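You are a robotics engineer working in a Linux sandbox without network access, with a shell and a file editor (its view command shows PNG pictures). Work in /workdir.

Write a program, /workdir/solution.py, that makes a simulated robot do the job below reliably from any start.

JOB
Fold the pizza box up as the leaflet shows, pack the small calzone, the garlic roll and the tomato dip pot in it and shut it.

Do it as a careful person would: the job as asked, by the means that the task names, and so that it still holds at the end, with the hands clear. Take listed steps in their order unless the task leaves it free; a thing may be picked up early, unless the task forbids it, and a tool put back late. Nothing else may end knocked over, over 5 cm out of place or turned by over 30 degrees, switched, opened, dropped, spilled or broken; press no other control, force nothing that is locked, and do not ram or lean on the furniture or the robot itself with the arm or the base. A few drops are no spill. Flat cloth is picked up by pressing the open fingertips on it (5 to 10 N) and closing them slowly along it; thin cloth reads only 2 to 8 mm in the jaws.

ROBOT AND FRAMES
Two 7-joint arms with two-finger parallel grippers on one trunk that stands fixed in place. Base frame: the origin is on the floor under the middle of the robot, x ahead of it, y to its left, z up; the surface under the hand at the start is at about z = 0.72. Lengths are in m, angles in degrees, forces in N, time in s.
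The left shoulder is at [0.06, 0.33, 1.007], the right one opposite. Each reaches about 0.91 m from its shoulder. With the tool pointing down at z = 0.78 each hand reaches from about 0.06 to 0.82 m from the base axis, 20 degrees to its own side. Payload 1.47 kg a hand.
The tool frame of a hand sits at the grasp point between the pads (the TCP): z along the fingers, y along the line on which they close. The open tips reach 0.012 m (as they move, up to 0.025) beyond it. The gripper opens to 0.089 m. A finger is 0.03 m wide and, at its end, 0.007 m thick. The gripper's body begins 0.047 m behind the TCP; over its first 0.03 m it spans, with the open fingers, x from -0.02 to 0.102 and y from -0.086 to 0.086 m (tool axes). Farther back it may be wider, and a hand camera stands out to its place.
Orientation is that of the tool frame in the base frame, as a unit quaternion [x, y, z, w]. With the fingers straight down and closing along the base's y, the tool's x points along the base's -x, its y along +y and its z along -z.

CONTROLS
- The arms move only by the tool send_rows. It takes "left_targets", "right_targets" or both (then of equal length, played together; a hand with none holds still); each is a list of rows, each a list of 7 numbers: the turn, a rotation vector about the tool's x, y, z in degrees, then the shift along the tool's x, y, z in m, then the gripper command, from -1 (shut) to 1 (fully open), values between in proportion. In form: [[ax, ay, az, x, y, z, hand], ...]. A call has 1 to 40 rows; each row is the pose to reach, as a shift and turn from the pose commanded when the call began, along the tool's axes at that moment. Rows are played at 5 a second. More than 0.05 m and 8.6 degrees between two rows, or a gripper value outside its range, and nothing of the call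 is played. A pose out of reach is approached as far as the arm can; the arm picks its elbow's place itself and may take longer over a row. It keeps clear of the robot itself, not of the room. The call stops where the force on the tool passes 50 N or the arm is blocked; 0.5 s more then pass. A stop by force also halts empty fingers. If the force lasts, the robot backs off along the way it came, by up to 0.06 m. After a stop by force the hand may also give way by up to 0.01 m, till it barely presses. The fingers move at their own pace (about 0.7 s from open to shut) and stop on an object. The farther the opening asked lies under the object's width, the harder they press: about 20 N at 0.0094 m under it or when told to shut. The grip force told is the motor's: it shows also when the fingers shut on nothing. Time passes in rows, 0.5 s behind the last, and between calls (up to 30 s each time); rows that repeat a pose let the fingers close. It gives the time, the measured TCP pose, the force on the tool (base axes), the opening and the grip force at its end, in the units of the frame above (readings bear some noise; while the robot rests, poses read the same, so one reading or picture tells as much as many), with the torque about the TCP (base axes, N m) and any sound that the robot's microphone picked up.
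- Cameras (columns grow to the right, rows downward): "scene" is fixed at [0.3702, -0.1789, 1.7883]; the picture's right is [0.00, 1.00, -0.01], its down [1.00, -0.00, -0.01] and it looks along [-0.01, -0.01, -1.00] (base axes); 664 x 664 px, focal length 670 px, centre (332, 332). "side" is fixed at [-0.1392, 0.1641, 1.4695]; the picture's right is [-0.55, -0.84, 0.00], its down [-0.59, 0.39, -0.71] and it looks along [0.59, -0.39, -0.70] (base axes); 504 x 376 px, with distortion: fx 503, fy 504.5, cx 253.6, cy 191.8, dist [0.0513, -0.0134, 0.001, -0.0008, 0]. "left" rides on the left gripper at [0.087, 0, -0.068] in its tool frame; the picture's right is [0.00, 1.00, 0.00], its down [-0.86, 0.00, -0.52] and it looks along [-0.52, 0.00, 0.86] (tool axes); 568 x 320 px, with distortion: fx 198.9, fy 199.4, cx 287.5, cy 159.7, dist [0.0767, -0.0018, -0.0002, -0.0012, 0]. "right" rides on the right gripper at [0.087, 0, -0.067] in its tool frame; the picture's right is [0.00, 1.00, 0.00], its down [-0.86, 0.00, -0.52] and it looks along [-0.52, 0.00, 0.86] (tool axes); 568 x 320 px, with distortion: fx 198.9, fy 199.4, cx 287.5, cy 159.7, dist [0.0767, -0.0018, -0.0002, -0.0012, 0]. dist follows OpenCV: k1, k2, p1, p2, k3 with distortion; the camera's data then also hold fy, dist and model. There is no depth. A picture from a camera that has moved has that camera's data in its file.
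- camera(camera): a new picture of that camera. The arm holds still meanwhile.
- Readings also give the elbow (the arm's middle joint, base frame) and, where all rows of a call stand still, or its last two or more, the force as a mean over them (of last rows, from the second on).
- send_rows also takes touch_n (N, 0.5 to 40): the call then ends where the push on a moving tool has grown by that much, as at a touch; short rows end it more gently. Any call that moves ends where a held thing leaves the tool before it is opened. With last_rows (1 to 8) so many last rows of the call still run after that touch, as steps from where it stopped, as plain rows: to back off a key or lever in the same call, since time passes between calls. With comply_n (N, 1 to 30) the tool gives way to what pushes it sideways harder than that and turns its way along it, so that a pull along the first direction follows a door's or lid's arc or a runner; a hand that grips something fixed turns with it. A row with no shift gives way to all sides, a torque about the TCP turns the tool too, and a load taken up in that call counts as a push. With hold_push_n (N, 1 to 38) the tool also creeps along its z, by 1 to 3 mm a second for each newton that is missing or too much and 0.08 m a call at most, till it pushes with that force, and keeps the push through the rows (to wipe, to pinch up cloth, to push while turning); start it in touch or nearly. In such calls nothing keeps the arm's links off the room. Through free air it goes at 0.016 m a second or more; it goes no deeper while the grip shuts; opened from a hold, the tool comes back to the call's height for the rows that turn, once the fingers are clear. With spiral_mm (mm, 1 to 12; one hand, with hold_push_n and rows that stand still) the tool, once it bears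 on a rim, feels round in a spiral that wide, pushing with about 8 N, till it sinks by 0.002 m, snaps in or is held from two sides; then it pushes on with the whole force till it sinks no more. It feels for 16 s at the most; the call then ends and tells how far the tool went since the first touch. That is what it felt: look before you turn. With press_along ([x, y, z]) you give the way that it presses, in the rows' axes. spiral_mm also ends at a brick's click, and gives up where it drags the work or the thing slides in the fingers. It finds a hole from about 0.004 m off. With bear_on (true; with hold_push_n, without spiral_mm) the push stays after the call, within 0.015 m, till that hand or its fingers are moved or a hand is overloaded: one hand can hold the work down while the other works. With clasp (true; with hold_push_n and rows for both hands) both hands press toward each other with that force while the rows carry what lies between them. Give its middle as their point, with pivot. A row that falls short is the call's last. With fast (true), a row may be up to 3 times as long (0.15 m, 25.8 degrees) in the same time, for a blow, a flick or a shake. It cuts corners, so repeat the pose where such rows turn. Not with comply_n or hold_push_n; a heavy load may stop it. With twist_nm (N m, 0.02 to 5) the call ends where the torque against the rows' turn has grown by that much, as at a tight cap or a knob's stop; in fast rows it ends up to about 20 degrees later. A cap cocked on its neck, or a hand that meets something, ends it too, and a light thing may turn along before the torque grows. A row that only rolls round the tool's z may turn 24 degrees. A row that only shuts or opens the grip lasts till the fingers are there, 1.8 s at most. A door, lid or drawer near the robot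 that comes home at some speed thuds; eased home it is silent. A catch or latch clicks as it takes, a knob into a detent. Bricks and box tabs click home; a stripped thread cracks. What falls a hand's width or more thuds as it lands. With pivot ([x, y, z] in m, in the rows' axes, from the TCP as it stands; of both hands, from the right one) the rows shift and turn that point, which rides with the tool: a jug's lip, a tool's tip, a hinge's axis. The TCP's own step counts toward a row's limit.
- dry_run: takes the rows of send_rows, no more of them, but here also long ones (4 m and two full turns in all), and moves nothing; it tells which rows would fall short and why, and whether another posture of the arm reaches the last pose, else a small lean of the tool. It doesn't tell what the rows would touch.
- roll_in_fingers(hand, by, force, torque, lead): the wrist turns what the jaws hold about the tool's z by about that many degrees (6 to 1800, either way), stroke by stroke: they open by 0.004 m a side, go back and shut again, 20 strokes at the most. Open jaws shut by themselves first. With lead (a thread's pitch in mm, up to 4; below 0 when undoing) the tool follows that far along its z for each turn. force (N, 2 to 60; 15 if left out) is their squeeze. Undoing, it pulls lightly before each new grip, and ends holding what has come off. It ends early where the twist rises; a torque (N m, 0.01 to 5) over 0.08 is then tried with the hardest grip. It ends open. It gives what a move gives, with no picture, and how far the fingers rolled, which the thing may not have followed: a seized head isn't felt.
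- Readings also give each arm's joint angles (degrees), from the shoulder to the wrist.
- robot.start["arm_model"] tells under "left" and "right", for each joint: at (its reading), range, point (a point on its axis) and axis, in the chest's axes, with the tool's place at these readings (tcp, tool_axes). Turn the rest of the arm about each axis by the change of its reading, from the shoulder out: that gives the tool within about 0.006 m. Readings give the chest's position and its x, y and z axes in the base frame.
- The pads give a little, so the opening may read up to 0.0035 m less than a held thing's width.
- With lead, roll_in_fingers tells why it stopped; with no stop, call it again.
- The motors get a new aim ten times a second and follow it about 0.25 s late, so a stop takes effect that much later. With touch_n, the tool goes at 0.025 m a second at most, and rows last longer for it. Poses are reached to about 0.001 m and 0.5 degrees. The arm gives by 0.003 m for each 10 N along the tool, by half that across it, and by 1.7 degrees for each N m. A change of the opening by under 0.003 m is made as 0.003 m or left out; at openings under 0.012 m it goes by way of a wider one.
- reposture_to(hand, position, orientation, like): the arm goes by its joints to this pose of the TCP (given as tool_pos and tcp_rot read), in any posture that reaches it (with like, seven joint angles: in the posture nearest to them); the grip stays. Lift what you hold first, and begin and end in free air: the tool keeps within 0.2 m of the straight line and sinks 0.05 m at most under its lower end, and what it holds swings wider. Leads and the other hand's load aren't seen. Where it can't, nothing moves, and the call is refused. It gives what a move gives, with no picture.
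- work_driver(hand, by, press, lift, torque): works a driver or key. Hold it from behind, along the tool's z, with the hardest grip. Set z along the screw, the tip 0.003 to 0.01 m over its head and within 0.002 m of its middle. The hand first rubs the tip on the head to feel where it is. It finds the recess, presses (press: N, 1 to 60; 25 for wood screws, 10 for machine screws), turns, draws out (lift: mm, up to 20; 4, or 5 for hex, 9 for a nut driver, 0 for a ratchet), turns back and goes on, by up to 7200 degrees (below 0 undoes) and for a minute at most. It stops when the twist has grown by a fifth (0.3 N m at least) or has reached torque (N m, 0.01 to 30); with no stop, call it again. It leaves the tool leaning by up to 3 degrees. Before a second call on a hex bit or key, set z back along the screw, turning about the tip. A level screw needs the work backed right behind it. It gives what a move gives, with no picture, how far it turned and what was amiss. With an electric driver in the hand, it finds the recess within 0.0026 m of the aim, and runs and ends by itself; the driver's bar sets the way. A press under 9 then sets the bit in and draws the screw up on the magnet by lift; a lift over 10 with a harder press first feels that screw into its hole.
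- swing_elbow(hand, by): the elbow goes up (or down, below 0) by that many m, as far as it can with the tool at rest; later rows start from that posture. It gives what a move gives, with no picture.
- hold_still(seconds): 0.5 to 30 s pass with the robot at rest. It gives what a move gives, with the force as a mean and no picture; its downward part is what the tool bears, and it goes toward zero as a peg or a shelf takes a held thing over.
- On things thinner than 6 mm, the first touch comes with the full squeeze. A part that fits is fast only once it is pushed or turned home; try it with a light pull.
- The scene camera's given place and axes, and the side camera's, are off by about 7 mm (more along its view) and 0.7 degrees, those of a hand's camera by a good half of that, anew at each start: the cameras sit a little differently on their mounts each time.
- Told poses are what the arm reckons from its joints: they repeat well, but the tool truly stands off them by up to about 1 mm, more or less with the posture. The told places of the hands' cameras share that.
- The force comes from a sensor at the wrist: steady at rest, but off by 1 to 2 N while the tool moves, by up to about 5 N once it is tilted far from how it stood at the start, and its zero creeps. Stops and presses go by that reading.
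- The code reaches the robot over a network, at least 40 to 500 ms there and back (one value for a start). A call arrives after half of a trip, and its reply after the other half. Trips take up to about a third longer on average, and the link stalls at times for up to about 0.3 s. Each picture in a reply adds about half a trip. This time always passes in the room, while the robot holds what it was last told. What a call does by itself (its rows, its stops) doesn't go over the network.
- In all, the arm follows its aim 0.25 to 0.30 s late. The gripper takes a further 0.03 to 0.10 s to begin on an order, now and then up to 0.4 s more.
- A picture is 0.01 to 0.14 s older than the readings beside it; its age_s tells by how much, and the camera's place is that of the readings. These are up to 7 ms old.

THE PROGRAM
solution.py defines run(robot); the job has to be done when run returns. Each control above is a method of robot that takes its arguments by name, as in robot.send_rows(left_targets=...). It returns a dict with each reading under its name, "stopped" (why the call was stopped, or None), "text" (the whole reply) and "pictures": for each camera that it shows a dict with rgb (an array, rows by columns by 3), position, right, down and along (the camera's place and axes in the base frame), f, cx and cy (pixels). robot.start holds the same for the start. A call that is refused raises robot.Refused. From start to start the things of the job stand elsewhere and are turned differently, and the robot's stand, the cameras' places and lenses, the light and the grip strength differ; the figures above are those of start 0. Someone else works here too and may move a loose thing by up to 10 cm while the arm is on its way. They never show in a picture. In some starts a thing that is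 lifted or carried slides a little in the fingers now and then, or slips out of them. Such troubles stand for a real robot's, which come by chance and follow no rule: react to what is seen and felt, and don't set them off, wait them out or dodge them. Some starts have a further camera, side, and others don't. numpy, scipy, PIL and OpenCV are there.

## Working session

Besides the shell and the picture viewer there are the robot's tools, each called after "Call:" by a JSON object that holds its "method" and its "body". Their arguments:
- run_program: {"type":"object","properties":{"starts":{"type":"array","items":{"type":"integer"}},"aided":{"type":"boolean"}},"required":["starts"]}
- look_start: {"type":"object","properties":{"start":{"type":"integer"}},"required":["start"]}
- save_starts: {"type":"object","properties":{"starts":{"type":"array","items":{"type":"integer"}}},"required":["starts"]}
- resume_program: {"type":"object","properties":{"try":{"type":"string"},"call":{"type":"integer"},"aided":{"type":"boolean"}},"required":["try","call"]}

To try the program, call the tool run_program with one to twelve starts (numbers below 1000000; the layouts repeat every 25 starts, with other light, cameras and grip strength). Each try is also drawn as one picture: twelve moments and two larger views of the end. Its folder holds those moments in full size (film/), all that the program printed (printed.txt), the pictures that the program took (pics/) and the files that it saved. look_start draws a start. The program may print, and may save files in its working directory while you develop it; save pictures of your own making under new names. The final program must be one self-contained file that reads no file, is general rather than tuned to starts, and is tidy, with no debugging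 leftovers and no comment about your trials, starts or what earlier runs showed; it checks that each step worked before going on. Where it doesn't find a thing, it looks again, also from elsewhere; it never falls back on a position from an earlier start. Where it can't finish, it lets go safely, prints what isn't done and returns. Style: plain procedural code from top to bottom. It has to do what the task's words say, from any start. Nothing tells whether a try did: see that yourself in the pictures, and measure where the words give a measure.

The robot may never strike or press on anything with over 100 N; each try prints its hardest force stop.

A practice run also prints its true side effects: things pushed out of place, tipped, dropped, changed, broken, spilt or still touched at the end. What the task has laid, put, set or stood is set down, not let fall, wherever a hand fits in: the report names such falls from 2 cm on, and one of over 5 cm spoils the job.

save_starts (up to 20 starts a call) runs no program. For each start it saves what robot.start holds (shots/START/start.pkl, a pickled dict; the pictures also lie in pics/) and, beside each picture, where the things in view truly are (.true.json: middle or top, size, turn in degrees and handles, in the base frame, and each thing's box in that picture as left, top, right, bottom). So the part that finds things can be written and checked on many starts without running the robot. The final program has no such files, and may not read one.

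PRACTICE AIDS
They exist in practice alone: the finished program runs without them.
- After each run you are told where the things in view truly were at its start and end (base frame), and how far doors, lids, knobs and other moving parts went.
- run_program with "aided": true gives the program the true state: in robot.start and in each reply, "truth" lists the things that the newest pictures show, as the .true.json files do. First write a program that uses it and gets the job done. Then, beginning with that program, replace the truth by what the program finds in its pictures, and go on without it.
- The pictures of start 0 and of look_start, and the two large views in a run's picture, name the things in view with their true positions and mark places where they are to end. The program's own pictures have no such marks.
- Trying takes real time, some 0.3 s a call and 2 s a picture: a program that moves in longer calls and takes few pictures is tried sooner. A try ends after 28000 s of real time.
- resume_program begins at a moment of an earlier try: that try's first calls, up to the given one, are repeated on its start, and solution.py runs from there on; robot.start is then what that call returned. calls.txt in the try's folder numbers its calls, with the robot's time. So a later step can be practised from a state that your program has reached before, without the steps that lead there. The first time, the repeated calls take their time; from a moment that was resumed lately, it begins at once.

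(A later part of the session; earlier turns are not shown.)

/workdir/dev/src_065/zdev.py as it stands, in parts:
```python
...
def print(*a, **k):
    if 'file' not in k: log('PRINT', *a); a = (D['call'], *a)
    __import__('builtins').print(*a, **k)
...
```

```bash
cd /workdir; cat src/p1_core.py; for r in 073_start6221 073_start6524; do echo == $r; tail -n 22 runs/$r/calls.txt | cut -c1-260; done; ls runs/073_start6221
```

```text
"""Folds the flat pizza box, packs the calzone, the garlic roll and the dip pot, and shuts the box.

The box is followed by fitting a model of its panels to the pictures. Card springs back, so each panel is pushed well
past its place while the other hand pins the box down, and is then measured and pushed again if need be.
"""
import re

import cv2
import numpy as np
from scipy.spatial.transform import Rotation as Rot

TABLE_Z = 0.72
TABLE_LENGTH = 1.0
CARD = 0.003
SHOULDER = {"left": np.array([0.06, 0.33]), "right": np.array([0.06, -0.33])}
SHOULDER_Z = 1.007
SIDE = {"left": 1, "right": -1}
OTHER = {"left": "right", "right": "left"}
FULL_OPEN = 0.0888
HALF_FINGER = 0.015
UP = np.array([0.0, 0.0, 1.0])

# The robot, its last reply, each hand's commanded pose, and all that is known of the box and the room.
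S = {}


class Trouble(Exception):
    pass


# ---------------------------------------------------------------- frames and poses


def turn(axis, degrees):
    return Rot.from_rotvec(np.asarray(axis, float) * degrees, degrees=True)


def flat(degrees):
    a = np.radians(degrees)
    return np.array([np.cos(a), np.sin(a), 0.0])


def heading_of(v):
    return np.degrees(np.arctan2(v[1], v[0]))


def wrap(degrees):
    return (degrees + 180) % 360 - 180


def unit(v):
    return v / np.linalg.norm(v, axis=-1, keepdims=True)


def box_turn(box=None):
    """A box's place is (x, y, turn). Its X runs toward the far side wall and its Y toward the front wall."""
    return turn(UP, (S["box"] if box is None else box)[2])


def to_base(point, box=None):
    box = S["box"] if box is None else box
    return np.array([box[0], box[1], TABLE_Z]) + box_turn(box).apply(point)


def to_box(point):
    return box_turn().inv().apply(np.asarray(point) - [S["box"][0], S["box"][1], TABLE_Z])


def tip_length(opening):
    """How far the fingertips reach beyond the TCP."""
    return np.sqrt(0.0533 ** 2 - (opening / 2 - 0.0097) ** 2) - 0.0283


def hand_turn(heading, lean=0.0, toward=0.0):
    """Fingers down, the camera's side toward `heading`, the wrist leaning toward `toward`."""
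    return turn(flat(toward + 90), lean) * turn(UP, heading) * turn([1, 0, 0], 180)


def tip_pose(point, rot, opening, x=0.0, y=0.0, box=None):
    """The pose that puts the point (x, y) of the fingertips' plane at a point of the box frame."""
    rot = box_turn(box) * rot
    return to_base(point, box) - rot.apply([x, y, tip_length(opening)]), rot, opening


def shifted(hand, by, opening=None):
    """The hand's commanded pose, shifted along the box's axes."""
    pos, rot, now = S[hand]
    return pos + box_turn().apply(by), rot, now if opening is None else opening


def carried(hand, box, by=0.0):
    """The hand's commanded pose, taken along with the box to another place."""
    pos, rot, opening = S[hand]
    return to_base(to_box(pos) + by, box), turn(UP, box[2] - S["box"][2]) * rot, opening


def measured(hand):
    reply = S["reply"]
    return np.array(reply[hand + "_tool_pos"]), Rot.from_quat(reply[hand + "_tcp_rot"])


def tip_place(hand):
    pos, rot = measured(hand)
    return to_box(pos + rot.apply([0, 0, tip_length(S["reply"][hand + "_width"])]))


def force(hand):
    return box_turn().inv().apply(S["reply"][hand + "_ft_force"])


# ---------------------------------------------------------------- moving the arms


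def note(reply):
    S["reply"] = reply
    S["clicks"] += " ".join(re.findall("heard:.*", reply["text"])).count("click")
    return reply


def sync(hand, stopped=False):
    """Takes the measured pose as the commanded one."""
    pos, rot = measured(hand)
    _, aim, opening = S[hand]
    S[hand] = pos, rot if stopped or (aim.inv() * rot).magnitude() > 0.012 else aim, opening


def rows_through(hand, poses, step):
    pos, rot, _ = S[hand]
    rows = []
    for pose in poses:
        spin = (rot.inv() * pose[1]).as_rotvec(degrees=True)
        count = int(max(np.linalg.norm(pose[0] - pos) / step, np.linalg.norm(spin) / 8) + 0.999) or 1
        for share in np.arange(1, count + 1) / count:
            rows.append((pos + (pose[0] - pos) * share, rot * turn(spin, share), pose[2]))
        pos, rot, _ = pose
    return rows


def move_hands(ways, step=0.04, **options):
    """Leads hands through lists of (position, turn, opening), `step` a row. Tells whether a touch ended the move."""
    rows = {hand: rows_through(hand, poses, step) for hand, poses in ways.items()}
    count = max(len(r) for r in rows.values())
    first = 0
    while first < count:
        targets, last = {}, {}
        for hand, r in rows.items():
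            pos, rot, _ = S[hand]
            part = [r[min(i, len(r) - 1)] for i in range(first, min(first + 40, count))]
            targets[hand + "_targets"] = [
                [*(rot.inv() * q).as_rotvec(degrees=True).tolist(), *rot.inv().apply(p - pos).tolist(),
                 float(np.clip(2 * w / FULL_OPEN - 1, -1, 1))] for p, q, w in part]
            last[hand] = part[-1]
        reply = note(S["robot"].send_rows(**targets, **options))
        S.update(last)
        why = reply["stopped"]
        if "out of reach" in reply["text"] and max(np.linalg.norm(measured(h)[0] - S[h][0]) for h in rows) > 0.005:
            why = why or "out of reach"
        if not why:
            first += 40
            continue
        for hand in SIDE:
            if hand in rows or f"{hand} hand" in why or "limit" in why:
                sync(hand, stopped=hand in rows)
        if "left the tool" in why:  # also told when a panel or a soft food eases off; the steps check for themselves
            first += max(int(re.search(r"row (\d+)", why).group(1)) - 2, 1)
        elif "touch_n" in options and not re.search("limit|reach", why):
            return True
        else:
            raise Trouble("a move was cut short: " + why)
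    return False


def move(hand, poses, step=0.04, **options):
    return move_hands({hand: poses}, step, **options)


def dwell(seconds):
    note(S["robot"].hold_still(seconds=seconds))


def rise(hand, height):
    """Goes straight up, as far as the arm reaches."""
    lack = TABLE_Z + height - S[hand][0][2]
    try:
        if lack > 0.005:
            move(hand, [shifted(hand, UP * lack)], 0.03)
    except Trouble as trouble:
        if "reach" not in str(trouble):
            raise
    sync(hand)


def wrist_roll(hand, pos, rot):
    """The camera's heading, counted from the line that runs from the shoulder to the hand."""
    return wrap(heading_of(rot.apply([1, 0, 0])) - heading_of(pos[:2] - SHOULDER[hand]))


def travel(hand, pose, height=0.16):
    """Up, across and down to a pose, turning the way that the wrist allows."""
    rise(hand, height)
    pos, rot, _ = S[hand]
    goal = np.append(pose[0][:2], max(pose[0][2], TABLE_Z + height))
    h0, h1 = (heading_of(r.apply([1, 0, 0])) for r in (rot, pose[1]))
    rolled = wrist_roll(hand, goal, pose[1]) - wrist_roll(hand, pos, rot)
    spin = rolled + wrap(h1 - h0 - rolled)
    rest = (rot.inv() * turn(UP, -spin) * pose[1]).as_rotvec(degrees=True)
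    count = int(max(np.linalg.norm(goal - pos) / 0.045, (abs(spin) + np.linalg.norm(rest)) / 8)) + 1
    way = [(pos + (goal - pos) * s, turn(UP, spin * s) * rot * turn(rest, s), pose[2])
           for s in np.arange(1, count + 1) / count]
    move(hand, way + [pose], 0.046)
    sync(hand)


def reposture(hand, pos, rot):
    """Goes to a pose with the elbow straight above the line from the shoulder to the hand."""
    bearing = heading_of(pos[:2] - SHOULDER[hand])
    like = [-SIDE[hand] * bearing, -10, 0, 110, 0, 70, SIDE[hand] * wrist_roll(hand, pos, rot)]
    note(S["robot"].reposture_to(hand=hand, position=pos.tolist(), orientation=rot.as_quat().tolist(),
                                 like=[float(a) for a in like]))
    S[hand] = (*measured(hand), S[hand][2])


def elbow_up(hand):
    """Brings an elbow that has swung to the side back over the arm, away from the wall."""
    if abs(S["reply"][hand + "_joint angles"][2]) > 20:
        note(S["robot"].swing_elbow(hand=hand, by=0.3))
    if abs(S["reply"][hand + "_joint angles"][2]) > 35:
        reposture(hand, *S[hand][:2])


def press_to(hand, wanted, rest):
    """Leans on what the hand touches until it pushes with the force wanted (box axes)."""
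    arm = tip_place(hand) - to_box([*SHOULDER[hand], SHOULDER_Z])
    give = max(0.0011 * arm[:2] @ arm[:2], 0.0002)
    for _ in range(12):
        lack = np.asarray(wanted) + force(hand) - rest
        if np.abs(lack).max() < 2:
            break
        by = give * lack - (give - 0.0002) * unit(arm) * (unit(arm) @ lack)  # the arm is stiff along its length
        move(hand, [shifted(hand, by / max(1, np.linalg.norm(by) / 0.008))] * 2)
== 073_start6221
546 944.8 s send_rows
547 946.4 s send_rows
548 948.4 s send_rows
549 957.0 s send_rows
550 958.2 s send_rows
551 962.8 s hold_still
552 965.5 s hold_still
553 968.3 s send_rows
554 969.7 s send_rows
555 970.8 s send_rows
556 970.9 s camera
557 971.1 s camera
558 971.3 s camera
559 979.2 s send_rows
560 980.6 s send_rows
561 981.6 s send_rows
562 985.6 s send_rows
563 988.9 s send_rows
564 989.9 s send_rows
565 991.5 s send_rows
566 992.5 s send_rows
567 993.3 s send_rows
== 073_start6524
463 774.3 s send_rows
464 775.5 s send_rows
465 776.8 s send_rows
466 778.0 s send_rows
467 780.0 s send_rows
468 781.7 s send_rows
469 783.3 s send_rows
470 792.0 s send_rows
471 793.4 s send_rows
472 798.1 s hold_still
473 800.8 s hold_still
474 803.8 s send_rows
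475 805.4 s send_rows
476 807.9 s send_rows
477 810.5 s send_rows
478 811.9 s send_rows
479 813.0 s send_rows
480 814.1 s send_rows
481 818.1 s send_rows
482 819.6 s send_rows
483 820.7 s send_rows
484 821.7 s send_rows
calls.txt
film
film.png
pics
printed.txt
solution.py
```

View /workdir/runs/073_start6221/film.png

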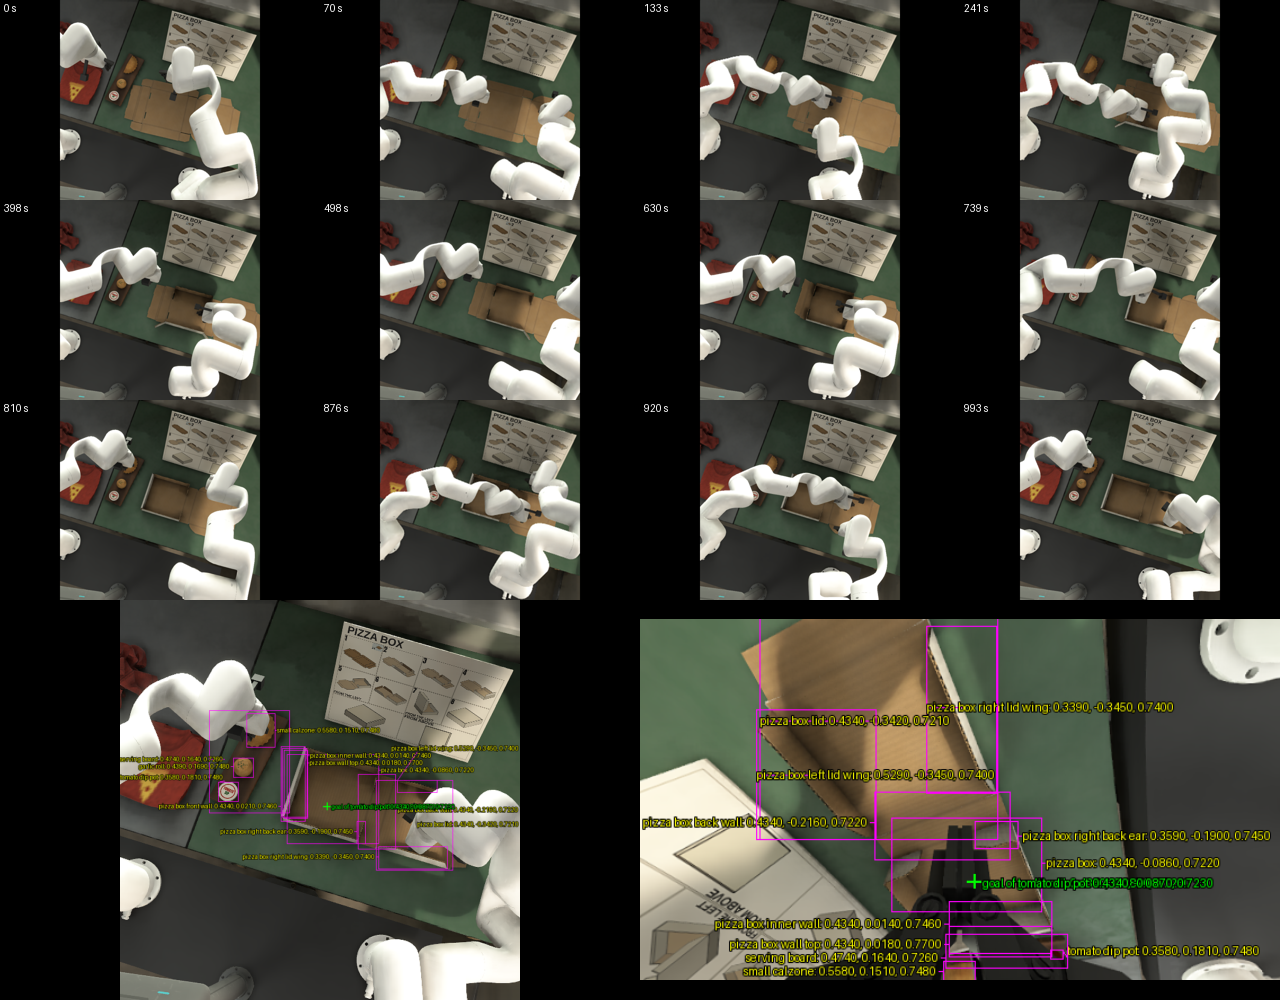

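```bash
cd /workdir; cat src/mk.py; cat src/zdev.py; cat src/p8_run.py; cat dev/lg.sh; ls src/x
```

```text
#!/usr/bin/env python3
"""mk.py [dev [to=STEP] [from=RUN:STEP]]"""
import sys,glob,pickle,os
os.chdir('/workdir/src')
s=''.join(open(f).read() for f in sorted(glob.glob('p[0-9]*.py')))
if 'dev' in sys.argv:
    o=dict(a.split('=') for a in sys.argv if '=' in a); res=first=None
    if 'from' in o:
        run,first=o['from'].split(':'); res=open(f'/workdir/runs/{run}/state_{first}.pkl','rb').read(); print('resume',run,'call',pickle.loads(res)['call'])
    s+=open('zdev.py').read()+f"RESUME={res!r}\nFIRST={first!r}\nLASTSTEP={o.get('to')!r}\n"
    if 'extra' in o: s+=open(o['extra']).read()
open('/workdir/solution.py','w').write(s); compile(s,'s','exec'); print(len(s.split('\n')),'lines')


# ======== development overlay
import pickle, sys, traceback, time
from scipy.optimize import least_squares
np.set_printoptions(precision=4, suppress=True, linewidth=200)
T = {}; LAST = {}; D = {'call': 0, 'seen': set(), 'shots': [], 'elbow': 0, 'fmax': 0, 'err': [0, 0, 0]}; LOG = open('log.txt', 'w')
TN = {'front': 'front wall', 'top': 'wall top', 'inner': 'inner wall', 'back': 'back wall', 'lid': 'lid', 'flap': 'lid flap'}
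for a, b in (('far', 'left'), ('near', 'right')):
    TN.update({a + ' wall': b + ' side', a + ' front ear': b + ' front ear', a + ' back ear': b + ' back ear', a + ' wing': b + ' lid wing'})
PIV = {'front': (0, .1066), 'back': (0, -.1065), 'far wall': (.1015, 0), 'near wall': (-.1015, 0), 'top': (0, .1547), 'inner': (0, .1613), 'lid': (0, -.1545), 'flap': (0, -.358)}
def log(*a): print(D['call'], *a, file=LOG, flush=True)
def print(*a, **k):
    if 'file' not in k: log('PRINT', *a); a = (D['call'], *a)
    __import__('builtins').print(*a, **k)
def short(n): return ''.join(w[0] for w in n.replace('wing','W').split()) if ' ' in n else n
def tfolds(): return {**{n: T.get('pizza box ' + t, {}).get('now', 0) for n, t in TN.items()}, 'far tab': 0, 'near tab': 0, 'base': 0}
def angles():
    f = tfolds(); ch = [n for n in f if abs(f[n] - LAST.get(n, 0)) > .9]; LAST.update({n: f[n] for n in ch})
    return ' '.join(f'{short(n)}={f[n]:.0f}' for n in ch)
def tbox():
    folds = tfolds(); b = T['pizza box']; box = np.array([*b['centre'][:2], wrap(b['yaw'] - 180)])
    use = [n for n in PIV if 'pizza box ' + TN[n] in D['seen']]; w = 1 if 'pizza box' in D['seen'] else .001
    def res(p):
        fr = panel_frames(p, folds); r = [w * (p[2] - box[2]) * .001, *(w * (p[:2] - box[:2]))]
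        for n in use: r += list((fr[n][0] @ [*PIV[n], .0015] + fr[n][1] - T['pizza box ' + TN[n]]['pivot'])[:2])
        return np.array(r) * 1000
    return least_squares(res, box, x_scale=[.001, .001, .1]).x
def caller():
    st = [f for f in traceback.extract_stack()[:-2] if f.name not in ('call', 'move', 'move_hands', 'dwell', '<listcomp>')]
    return st[-2].name + '>' + st[-1].name
class Spy:
    def __init__(self, robot): self.r = robot; self.start = robot.start; self.Refused = robot.Refused; self.note(robot.start)
    def note(self, r):
        for x in r.get('truth') or []: T[x['name']] = x; D['seen'].add(x['name'])
    def __getattr__(self, name):
        def call(**k):
            D['call'] += 1
            if name != 'camera': D['seen'] = set()
            r = getattr(self.r, name)(**k)
            if name != 'hold_still': self.note(r)
            if name == 'camera':
                p = r['pictures'][k['camera']]
                D['shots'].append(dict(name=k['camera'], call=D['call'], pic={**p, 'rgb': cv2.imencode('.jpg', np.ascontiguousarray(p['rgb']), [1, 97, cv2.IMWRITE_JPEG_SAMPLING_FACTOR, cv2.IMWRITE_JPEG_SAMPLING_FACTOR_444])[1]},
                                       reply={a: b for a, b in S['reply'].items() if a not in ('pictures', 'text', 'truth', 'arm_model')}))
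                return r
            if name == 'dry_run': return r
            old, S['reply'] = S['reply'], r; s = ''
            for h in SIDE:
                F = force(h); D['fmax'] = max(D['fmax'], np.linalg.norm(F))
                if h + '_targets' in k or k.get('hand') == h or abs(F).max() > 4:
                    s += f" {h[0]}{'*' if h + '_targets' in k else ''}{(tip_place(h) * 1000).round(1)} F{F.round(1)} w{r[h + '_width'] * 1000:.1f}" + (f" g{r[h + '_finger_force']:.1f}" if r[h + '_finger_force'] > .3 else '')
                    if 'travel' in caller() or 'elbow' in caller() or 'fold_ear' in caller(): s += f" j{np.round(r[h + '_joint angles']).astype(int)}"
            S['reply'] = old; D['elbow'] = min(D['elbow'], r['right_elbow'][1])
            log(caller(), s, angles())
            for l in r['text'].split('\n'):
                if not l.startswith(('stops so far', 'time_s', 'left_', 'right_', 'chest', 'left joints', 'right joints', 'truth', 'taken')) and 'changed by as much' not in l and 'hardest press' not in l: log('   !', l[:230])
            return r
        return call
def state(): return {k: v for k, v in S.items() if k not in ('robot', 'reply')}
_locate, _fit, _survey = locate, fit_box, survey
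def fit_box(*a, **k):
    r = _fit(*a, **k); D['fits'].append(round(float(r[0]), 2)); return r
def judged(fn, tag):
    def inner(*a):
        before = pickle.dumps(state()); D['shots'] = []; D['fits'] = []; t = time.process_time()
        try: return fn(*a)
        finally:
            rec = dict(args=a, before=pickle.loads(before), after=state(), shots=D['shots'], T=dict(T), seen=set(D['seen']))
            s = ''
            if 'pizza box' in T:
                tb, tf = tbox(), tfolds(); e = (S['box'] - tb) * [1000, 1000, 1]; rec.update(box=tb, folds=tf)
                s = f'err{e.round(1)} ' + ' '.join(f'{short(n)}:{S["folds"][n]:.0f}/{tf[n]:.0f}' for n in TN if abs(S['folds'][n] - tf[n]) > 2.5 or n in a)
                D['err'] = np.maximum(D['err'], abs(e))
            else: s = ' '.join(f'{short(n)}:{S["folds"][n]:.0f}' for n in a)
            log('  ' + tag, S['box'].round(3), D['fits'], s, f'{time.process_time() - t:.1f}s')
            pickle.dump(rec, open(f"L{D['call']:04d}.pkl", 'wb'))
    return inner
locate, survey = judged(_locate, 'LOCATE'), judged(_survey, 'SURVEY')
def staged(step):
    def inner():
        pickle.dump(dict(S=state(), call=D['call'], T=T), open(f'state_{step.__name__}.pkl', 'wb')); log('=====', step.__name__)
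        D.update(elbow=0, fmax=0, err=[0, 0, 0]); n = D['call']
        try: step()
        finally:
            ch = tfolds() if T else S['folds']
            log('#####', f"{n} {step.__name__[-10:]} {S['box'].round(3)} e{np.round(D['err'], 1)} el{D['elbow'] - S.get('wall', 0):.2f}",
                  ' '.join(f'{short(k)}={ch[k]:.0f}' for k in TN if abs(ch[k] - D.get('shown', {}).get(k, 0)) > 2)); D['shown'] = dict(ch)
    return inner
_begin = begin
def begin(robot):
    global STEPS
    spy = Spy(robot); _begin(spy)
    names = [s.__name__ for s, _ in STEPS]
    if RESUME:
        st = pickle.loads(RESUME); S.update(st['S']); D['call'] = st['call']; T.update({**st['T'], **T}); D['shown'] = tfolds()
    STEPS = [(staged(s), w) for s, w in STEPS[names.index(FIRST) if FIRST else 0: names.index(LASTSTEP) + 1 if LASTSTEP else None]]
_spot = spot_food
def spot_food(view, name, around, reach, support):
    r = _spot(view, name, around, reach, support); s = ''
    t = T.get({'calzone': 'small calzone', 'dip pot': 'tomato dip pot'}.get(name, name))
    if t: s = f"err{((np.array(r[1:3]) - t['centre'][:2]) * 1000).round(0)} z{t['centre'][2] - TABLE_Z:.3f} yaw{t['yaw']} tilt{t.get('tilt')}"
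    log('  SPOT', name, f'{r[0]:.2f}', np.round(r[1:], 3), support, s)
    if D['shots']: pickle.dump(dict(name=name, around=around, reach=reach, support=support, shot=D['shots'][-1], S=state(), T=dict(T)), open(f"F{D['call']:04d}.pkl", 'wb'))
    return r


# ---------------------------------------------------------------- the job


def begin(robot):
    S.update(robot=robot, reply=robot.start, carrying=False, locked=False, clicks=0, food={}, release={},
             box=np.zeros(3), folds={name: 0.0 for name in PANELS},
             mount={camera: np.zeros(6) for camera in ("scene", *SIDE)})
    for hand in SIDE:
        S[hand] = (*measured(hand), robot.start[hand + "_width"])


def find_box():
    survey()
    choose_place()
    for hand in SIDE:
        stand_by(hand)


def fold_side_walls():
    fold_flap("near wall")
    fold_flap("far wall")


def fold_ears():
    for name in EARS:
        fold_ear(name)


def raise_front_wall():
    fold_flap("front")


def fold_lid_edges():
    S["home"], S["lane"] = max(S["edge"] + 0.12, 0.438), min(S["board"] - 0.135, S["wall"] + 0.66)
    for name in ("far wing", "near wing", "flap"):
        fold_flap(name)


STEPS = [(find_box, "find the box"), (fold_side_walls, "fold the side walls up"), (fold_ears, "fold the ears in"),
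         (raise_front_wall, "fold the front wall up"), (lock_front_wall, "roll the inner wall into its slots"),
         (fold_lid_edges, "fold the lid's wings and flap up"), (raise_lid, "raise the back wall and the lid"),
         (pack_food, "pack the food"), (shut_lid, "shut the lid")]


def give_up():
    """Sets down what is held and takes the hands clear."""
    try:
        release_food()
        withdraw()
    except (Trouble, S["robot"].Refused) as trouble:
        print("The hands are not clear:", trouble)


def run(robot):
    begin(robot)
    for number, (step, _) in enumerate(STEPS):
        try:
            step()
        except Exception as trouble:
            print(f"Stopped: {trouble}. Not done:", "; ".join(what for _, what in STEPS[number:]))
            give_up()
            return
    print("The box is folded, packed and shut.")
#!/bin/bash
# lg.sh RUN FROM TO [grep -v pattern]
d=/workdir/runs/$1; [ -d $d ] || d=$(ls -d /workdir/runs/$1* | head -1)
awk -v a=$2 -v b=$3 '$1>=a && $1<=b' $d/log.txt | grep -vE "${4:-press_to}" | sed -E 's/ (l|r)\[[^]]*\] F(\[[^]]*\]) w0.0 g[0-9.]*/ H\2/; s/ w0.0 g[0-9.]*//; s/\[ +/[/g; s/ +/ /g; s/^([0-9]+) [a-z_<>]*>/\1 /' | cut -c1-${W:-170}
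e1.py
e2.py
e3.py
e4.py
split.py
```

```bash
cd /workdir; cat src/p4_look.py; ls runs/073_start6524/pics | tail; ls runs/073_start6221/pics | tail -5
```

```text
# ---------------------------------------------------------------- looking


def look(*cameras):
    return [make_view(camera, S["robot"].camera(camera=camera)["pictures"][camera]) for camera in cameras]


def survey():
    """Looks at the table from several sides, finds the flat blank and learns how the cameras sit on their mounts."""
    for dx, dy in ((0, 0), (0.07, 0.06), (-0.02, 0.1)):
        def above(x, y):
            return np.array([x + dx, y + dy, TABLE_Z + 0.33])
        reposture("left", above(0.36, 0.30), hand_turn(90))
        left = look("left")
        reposture("right", above(0.50, -0.30), hand_turn(0))
        right = look("right")
        for x, y, heading in ((0.50, -0.08, 0), (0.45, -0.12, 90), (0.33, -0.28, 180)):
            travel("right", (above(x, y), hand_turn(heading), FULL_OPEN))
            right += look("right")
        scene = look("scene")
        travel("left", (above(0.50, 0.03), hand_turn(0), FULL_OPEN))
        views = left + look("left") + right + scene
        S["box"], S["mount"] = np.array([0.45, -0.13, 0.0]), {camera: np.zeros(6) for camera in S["mount"]}
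        search_box([right[0], right[-1]] + scene, (0.2, 0.25), range(-50, 51, 5))
        if fit_box(views, {}, (12, 8, 4, 3, 3), calibrate=True)[0] > 0.55:
            map_table(views)
            return
    raise Trouble("the flat box was not found")


def map_table(views):
    """Notes the table's near edge, the wall at its right end, and the places where something stands on it."""
    xs, ys = np.arange(0.1, 1.0, 0.005), np.arange(-0.9, 0.45, 0.005)
    grid = table_grid(xs, ys)
    votes = sum(likeness(view, sample(view, slopes(view, grid)))[..., TABLE] > 0.7 for view in views)
    sure = cv2.morphologyEx((votes >= 2).astype(np.uint8), cv2.MORPH_OPEN, np.ones((5, 5), np.uint8))
    S["edge"] = np.percentile(xs[sure.argmax(0)][sure.any(0)], 15)
    S["wall"] = np.percentile(ys[sure.argmax(1)][sure.any(1)], 15)
    zenith = to_base(UP * 100)
    card = cast(zenith, grid.reshape(-1, 3) - zenith, panel_frames(S["box"], S["folds"]))[2] >= 0
    free = (votes > 0) | cv2.dilate(card.reshape(votes.shape).astype(np.uint8), np.ones((3, 3), np.uint8))
    taken = cv2.morphologyEx(1 - free.astype(np.uint8), cv2.MORPH_OPEN, np.ones((7, 7), np.uint8))
    S["taken"] = grid[taken > 0][:, :2]


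def free_ahead(y_from, y_to):
    """How far from the robot the table is clear, over a stretch of y."""
    x, y = S["taken"].T
    return x[(x > S["edge"] + 0.25) & (y > max(y_from, S["wall"] + 0.06)) & (y < y_to)].min(initial=1.0)


def free_left(x_from, x_to):
    """How far to the left the table is clear, over a stretch of x."""
    x, y = S["taken"].T
    return y[(x > max(x_from, S["edge"] + 0.02)) & (x < x_to) & (y > S["wall"] + 0.6)].min(initial=0.45)


def locate(*changed):
    """Finds the box's place and folds anew; `changed` names the folds that may have come far from the known ones."""
    known = S["box"], S["folds"]
    loose = {name: 6 for name, angle in S["folds"].items()
             if (abs(angle) > 3 or name in changed) and not (S["locked"] and name in LOCKED)}
    for glance in ([0.03, 0, 0.03], [-0.06, 0, 0.02], [0.03, 0, 0.02], None):
        views = [view for view in look("scene", "left", "right") if view["origin"][2] > TABLE_Z + 0.1]
        fits = []
        for widely in (False, True):
            S["box"], S["folds"] = known[0], dict(known[1])
            if widely:
                search_box(views, (0.11, 0.11), known[0][2] + np.arange(-24, 25, 4))
            for name in changed:
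                scan_fold(views, name, np.arange(-44, 125, 4))
            share, place_doubt, turn_doubt = fit_box(views, loose, (10, 6, 4, 3))
            fits.append((share * (place_doubt < 0.001 and turn_doubt < 0.5), S["box"], S["folds"]))
            if fits[0][0] > 0.72:
                break
        share, S["box"], S["folds"] = max(fits, key=lambda fit: fit[0])
        if share > 0.42:
            return views
        S["box"], S["folds"] = known
        for hand in SIDE:
            if glance and S[hand][0][2] > TABLE_Z + 0.18:
                move(hand, [shifted(hand, glance)])
    raise Trouble("the box was not recognised in the pictures")
472_left.json
472_left.png
473_right.json
473_right.png
482_scene.json
482_scene.png
483_left.json
483_left.png
484_right.json
484_right.png
592_scene.png
593_left.json
593_left.png
594_right.json
594_right.png
```

```bash
cd /workdir; cp -r src dev/src_073; cat > solution.py <<'E'
def run(robot):
    s = robot.start
    for k in ("right_tool_pos", "right_tcp_rot", "right_joint angles", "right_elbow", "left_joint angles"):
        print(k, s[k])
    print(s["text"][:900])
    if "arm_model" in s:
        print([j["range"] for j in s["arm_model"]["right"]["joints"]] if "joints" in s["arm_model"]["right"] else s["arm_model"]["right"])
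E
sed -n 395,463p runs/073_start6524/calls.txt | tr '\n' ';' | sed 's/ s send_rows//g'
```

```text
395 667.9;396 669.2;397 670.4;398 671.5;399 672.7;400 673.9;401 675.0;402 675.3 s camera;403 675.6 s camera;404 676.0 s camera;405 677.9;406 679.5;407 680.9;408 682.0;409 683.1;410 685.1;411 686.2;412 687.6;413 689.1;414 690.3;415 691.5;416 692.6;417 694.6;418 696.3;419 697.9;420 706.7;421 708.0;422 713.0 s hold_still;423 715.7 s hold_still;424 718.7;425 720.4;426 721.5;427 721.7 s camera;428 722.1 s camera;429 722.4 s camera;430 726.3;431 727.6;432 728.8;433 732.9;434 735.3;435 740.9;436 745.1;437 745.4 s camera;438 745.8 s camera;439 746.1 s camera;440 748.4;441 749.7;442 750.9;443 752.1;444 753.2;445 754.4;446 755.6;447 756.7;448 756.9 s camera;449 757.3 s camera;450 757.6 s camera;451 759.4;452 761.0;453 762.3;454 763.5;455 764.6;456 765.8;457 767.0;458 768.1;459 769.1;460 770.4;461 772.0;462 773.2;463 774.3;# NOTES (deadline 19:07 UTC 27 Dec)
```

Call:
{"method": "resume_program", "body": {"try": "073_start6524", "call": 476}}

```text
start 6524: the program ran to its end; ended at 808 s after 0 calls; force stops 0; side effects: pizza box lid is still touched; picture: runs/074_start6524/film.png
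truly, at the start (base frame, m): pizza box middle [0.466, -0.155, 0.721], turned 160.0 degrees; small calzone middle [0.626, 0.096, 0.748], turned -105.0 degrees; pizza box inside top [0.465, -0.156, 0.723], turned 160.0 degrees; garlic roll middle [0.511, 0.128, 0.748], turned 75.0 degrees; tomato dip pot middle [0.432, 0.15, 0.748], turned -105.0 degrees; pizza box back wall middle [0.422, -0.278, 0.721], turned to -0.0 degrees (shut 90.0, open 0.0); pizza box left back ear middle [0.54, -0.32, 0.721], turned to 0.0 degrees (shut 90.0, open 0.0); pizza box right back ear middle [0.304, -0.235, 0.721], turned to 0.0 degrees (shut 90.0, open 0.0); pizza box lid middle [0.38, -0.396, 0.721], turned to -0.0 degrees (shut 90.0, open 0.0); pizza box left side middle [0.584, -0.197, 0.721], turned to 0.0 degrees (shut 90.0, open 0.0); serving board middle [0.545, 0.119, 0.726], turned -105.0 degrees; pizza box right side middle [0.348, -0.113, 0.721], turned to 0.0 degrees (shut 90.0, open 0.0); pizza box left lid wing middle [0.488, -0.438, 0.721], turned to 0.0 degrees (shut 90.0, open 0.0); pizza box right lid wing middle [0.27, -0.36, 0.721], turned to 0.0 degrees (shut 90.0, open 0.0); pizza box right front ear middle [0.392, 0.012, 0.721], turned to -0.0 degrees (shut 90.0, open 0.0); folded red t-shirt middle [0.479, 0.392, 0.751], turned -89.0 degrees
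truly, at the end (base frame, m): pizza box middle [0.438, -0.085, 0.722], turned 180.0 degrees; small calzone middle [0.626, 0.096, 0.748], turned -105.0 degrees; pizza box inside top [0.438, -0.087, 0.723], turned 180.0 degrees; garlic roll middle [0.511, 0.128, 0.748], turned 75.0 degrees; tomato dip pot middle [0.432, 0.15, 0.748], turned -105.0 degrees; pizza box lid middle [0.437, -0.341, 0.721], turned to 0.1 degrees (shut 90.0, open 0.0); pizza box left lid wing middle [0.532, -0.345, 0.74], turned to 97.3 degrees (shut 90.0, open 0.0); pizza box back wall middle [0.437, -0.216, 0.721], turned to -0.1 degrees (shut 90.0, open 0.0); pizza box right lid wing middle [0.343, -0.344, 0.74], turned to 98.1 degrees (shut 90.0, open 0.0); pizza box left back ear middle [0.512, -0.189, 0.745], turned to 88.1 degrees (shut 90.0, open 0.0); pizza box lid flap middle [0.437, -0.462, 0.721], turned to 0.1 degrees (shut 90.0, open 0.0); pizza box right back ear middle [0.363, -0.189, 0.745], turned to 88.5 degrees (shut 90.0, open 0.0); pizza box left side middle [0.539, -0.085, 0.746], turned to 90.0 degrees (shut 90.0, open 0.0); pizza box right side middle [0.336, -0.085, 0.746], turned to 90.0 degrees (shut 90.0, open 0.0); pizza box inner wall middle [0.438, 0.015, 0.746], turned to 91.2 degrees (shut 90.0, open 0.0); pizza box left front ear middle [0.51, 0.018, 0.746], turned to 89.6 degrees (shut 90.0, open 0.0)
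truly, parts that move: pizza box back wall turns from 90 (shut) to 0 (open) degrees: -0 at the start, -0.1 to 0.5 on the way, -0.1 at the end; pizza box left back ear turns from 90 (shut) to 0 (open) degrees: 0 at the start, -69.6 to 150.6 on the way, 88.1 at the end; pizza box right back ear turns from 90 (shut) to 0 (open) degrees: 0 at the start, -70.9 to 151.1 on the way, 88.5 at the end; pizza box lid turns from 90 (shut) to 0 (open) degrees: -0 at the start, -0.6 to 0.1 on the way, 0.1 at the end; pizza box left side turns from 90 (shut) to 0 (open) degrees: 0 at the start, 0 to 158 on the way, 90 at the end; pizza box right side turns from 90 (shut) to 0 (open) degrees: 0 at the start, 0 to 158.4 on the way, 90 at the end; pizza box left lid wing turns from 90 (shut) to 0 (open) degrees: 0 at the start, 0 to 163 on the way, 97.3 at the end; pizza box right lid wing turns from 90 (shut) to 0 (open) degrees: 0 at the start, 0 to 164.2 on the way, 98.1 at the end
right_tool_pos [0.3001, -0.328, 0.8868]
right_tcp_rot [-0.52, 0.854, -0.001, -0.002]
right_joint angles [90.4, -115.8, -55.7, 157.4, -67.9, 126.9, -175.4]
right_elbow [0.106, -0.6059, 0.9062]
left_joint angles [36.3, 67.3, 29.9, 67.2, -13.9, 24.8, -36.0]
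time_s: 807.9
left_tool_pos: [0.4716, -0.3252, 0.7515]
left_tcp_rot: [-0.679, 0.682, -0.203, -0.183]
left_ft_force: [4.3, 0.8, 27.7]
left_ft_torque: [-0.04, -0.1, -0.04]
left_width: 0.0
left_finger_force: 19.2
left_joint angles: [36.3, 67.3, 29.9, 67.2, -13.9, 24.8, -36.0]
left_elbow: [0.277, 0.1391, 1.0779]
right_tool_pos: [0.3001, -0.328, 0.8868]
right_tcp_rot: [-0.52, 0.854, -0.001, -0.002]
right_ft_force: [0.3, 0.3, -0.4]
right_ft_torque: [-0.04, 0.02, 0.0]
right_width: 0.0497
right_finger_force: 0.0
right_joint angles: [90.4, -115.8, -55.7, 157.4, -67.9, 126.9, -175.4]
right_elbow: [0.106, -0.6059, 0.9062]
right hand out of reach, approached as far as the arm can: row 9 (row 9: joint 2, 7 at its end (1 is at the shoulder); short by 0.002 m and 9.0 degrees)
right joints allow a turn about the tool's z of: [360.0, 0.0]
chest position: [-0.0001, 0.0001, 1.0069]
chest axes: [[1.0, 0.000
{'at': [91.28, -45.96, -59.67, 122.45, -38.45, 86.16, -135.59], 'range': [[-175.0, 175.0], [-116.0, 118.0], [-175.0, 175.0], [-3.0, 181.0], [-175.0, 175.0], [-95.0, 178.0], [-175.0, 175.0]], 'point': [[0.06, -0.33, 0.0], [0.06, -0.33, 0.0], [0.0647, -0.5406, 0.2037], [0.1096, -0.5211, 0.2227], [0.3904, -0.3137, 0.2605], [0.3904, -0.3137, 0.2605], [0.4447, -0.2605, 0.1635]], 'axis': [[0.0, 0.0, 1.0], [-0.9998, -0.0224, 0.0], [0.0161, -0.7187, 0.6951], [-0.5182, 0.5886, 0.6205], [0.713, 0.698, -0.0667], [-0.6996, 0.7146, 0.0], [0.0002, 0.0002, -1.0]], 'slides': [False, False, False, False, False, False, False], 'tcp': [0.4448, -0.2605, 0.0137], 'tool_axes': [[-1.0, 0.0003, -0.0002], [0.0003, 1.0, 0.0002], [0.0002, 0.0002, -1.0]]}
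```

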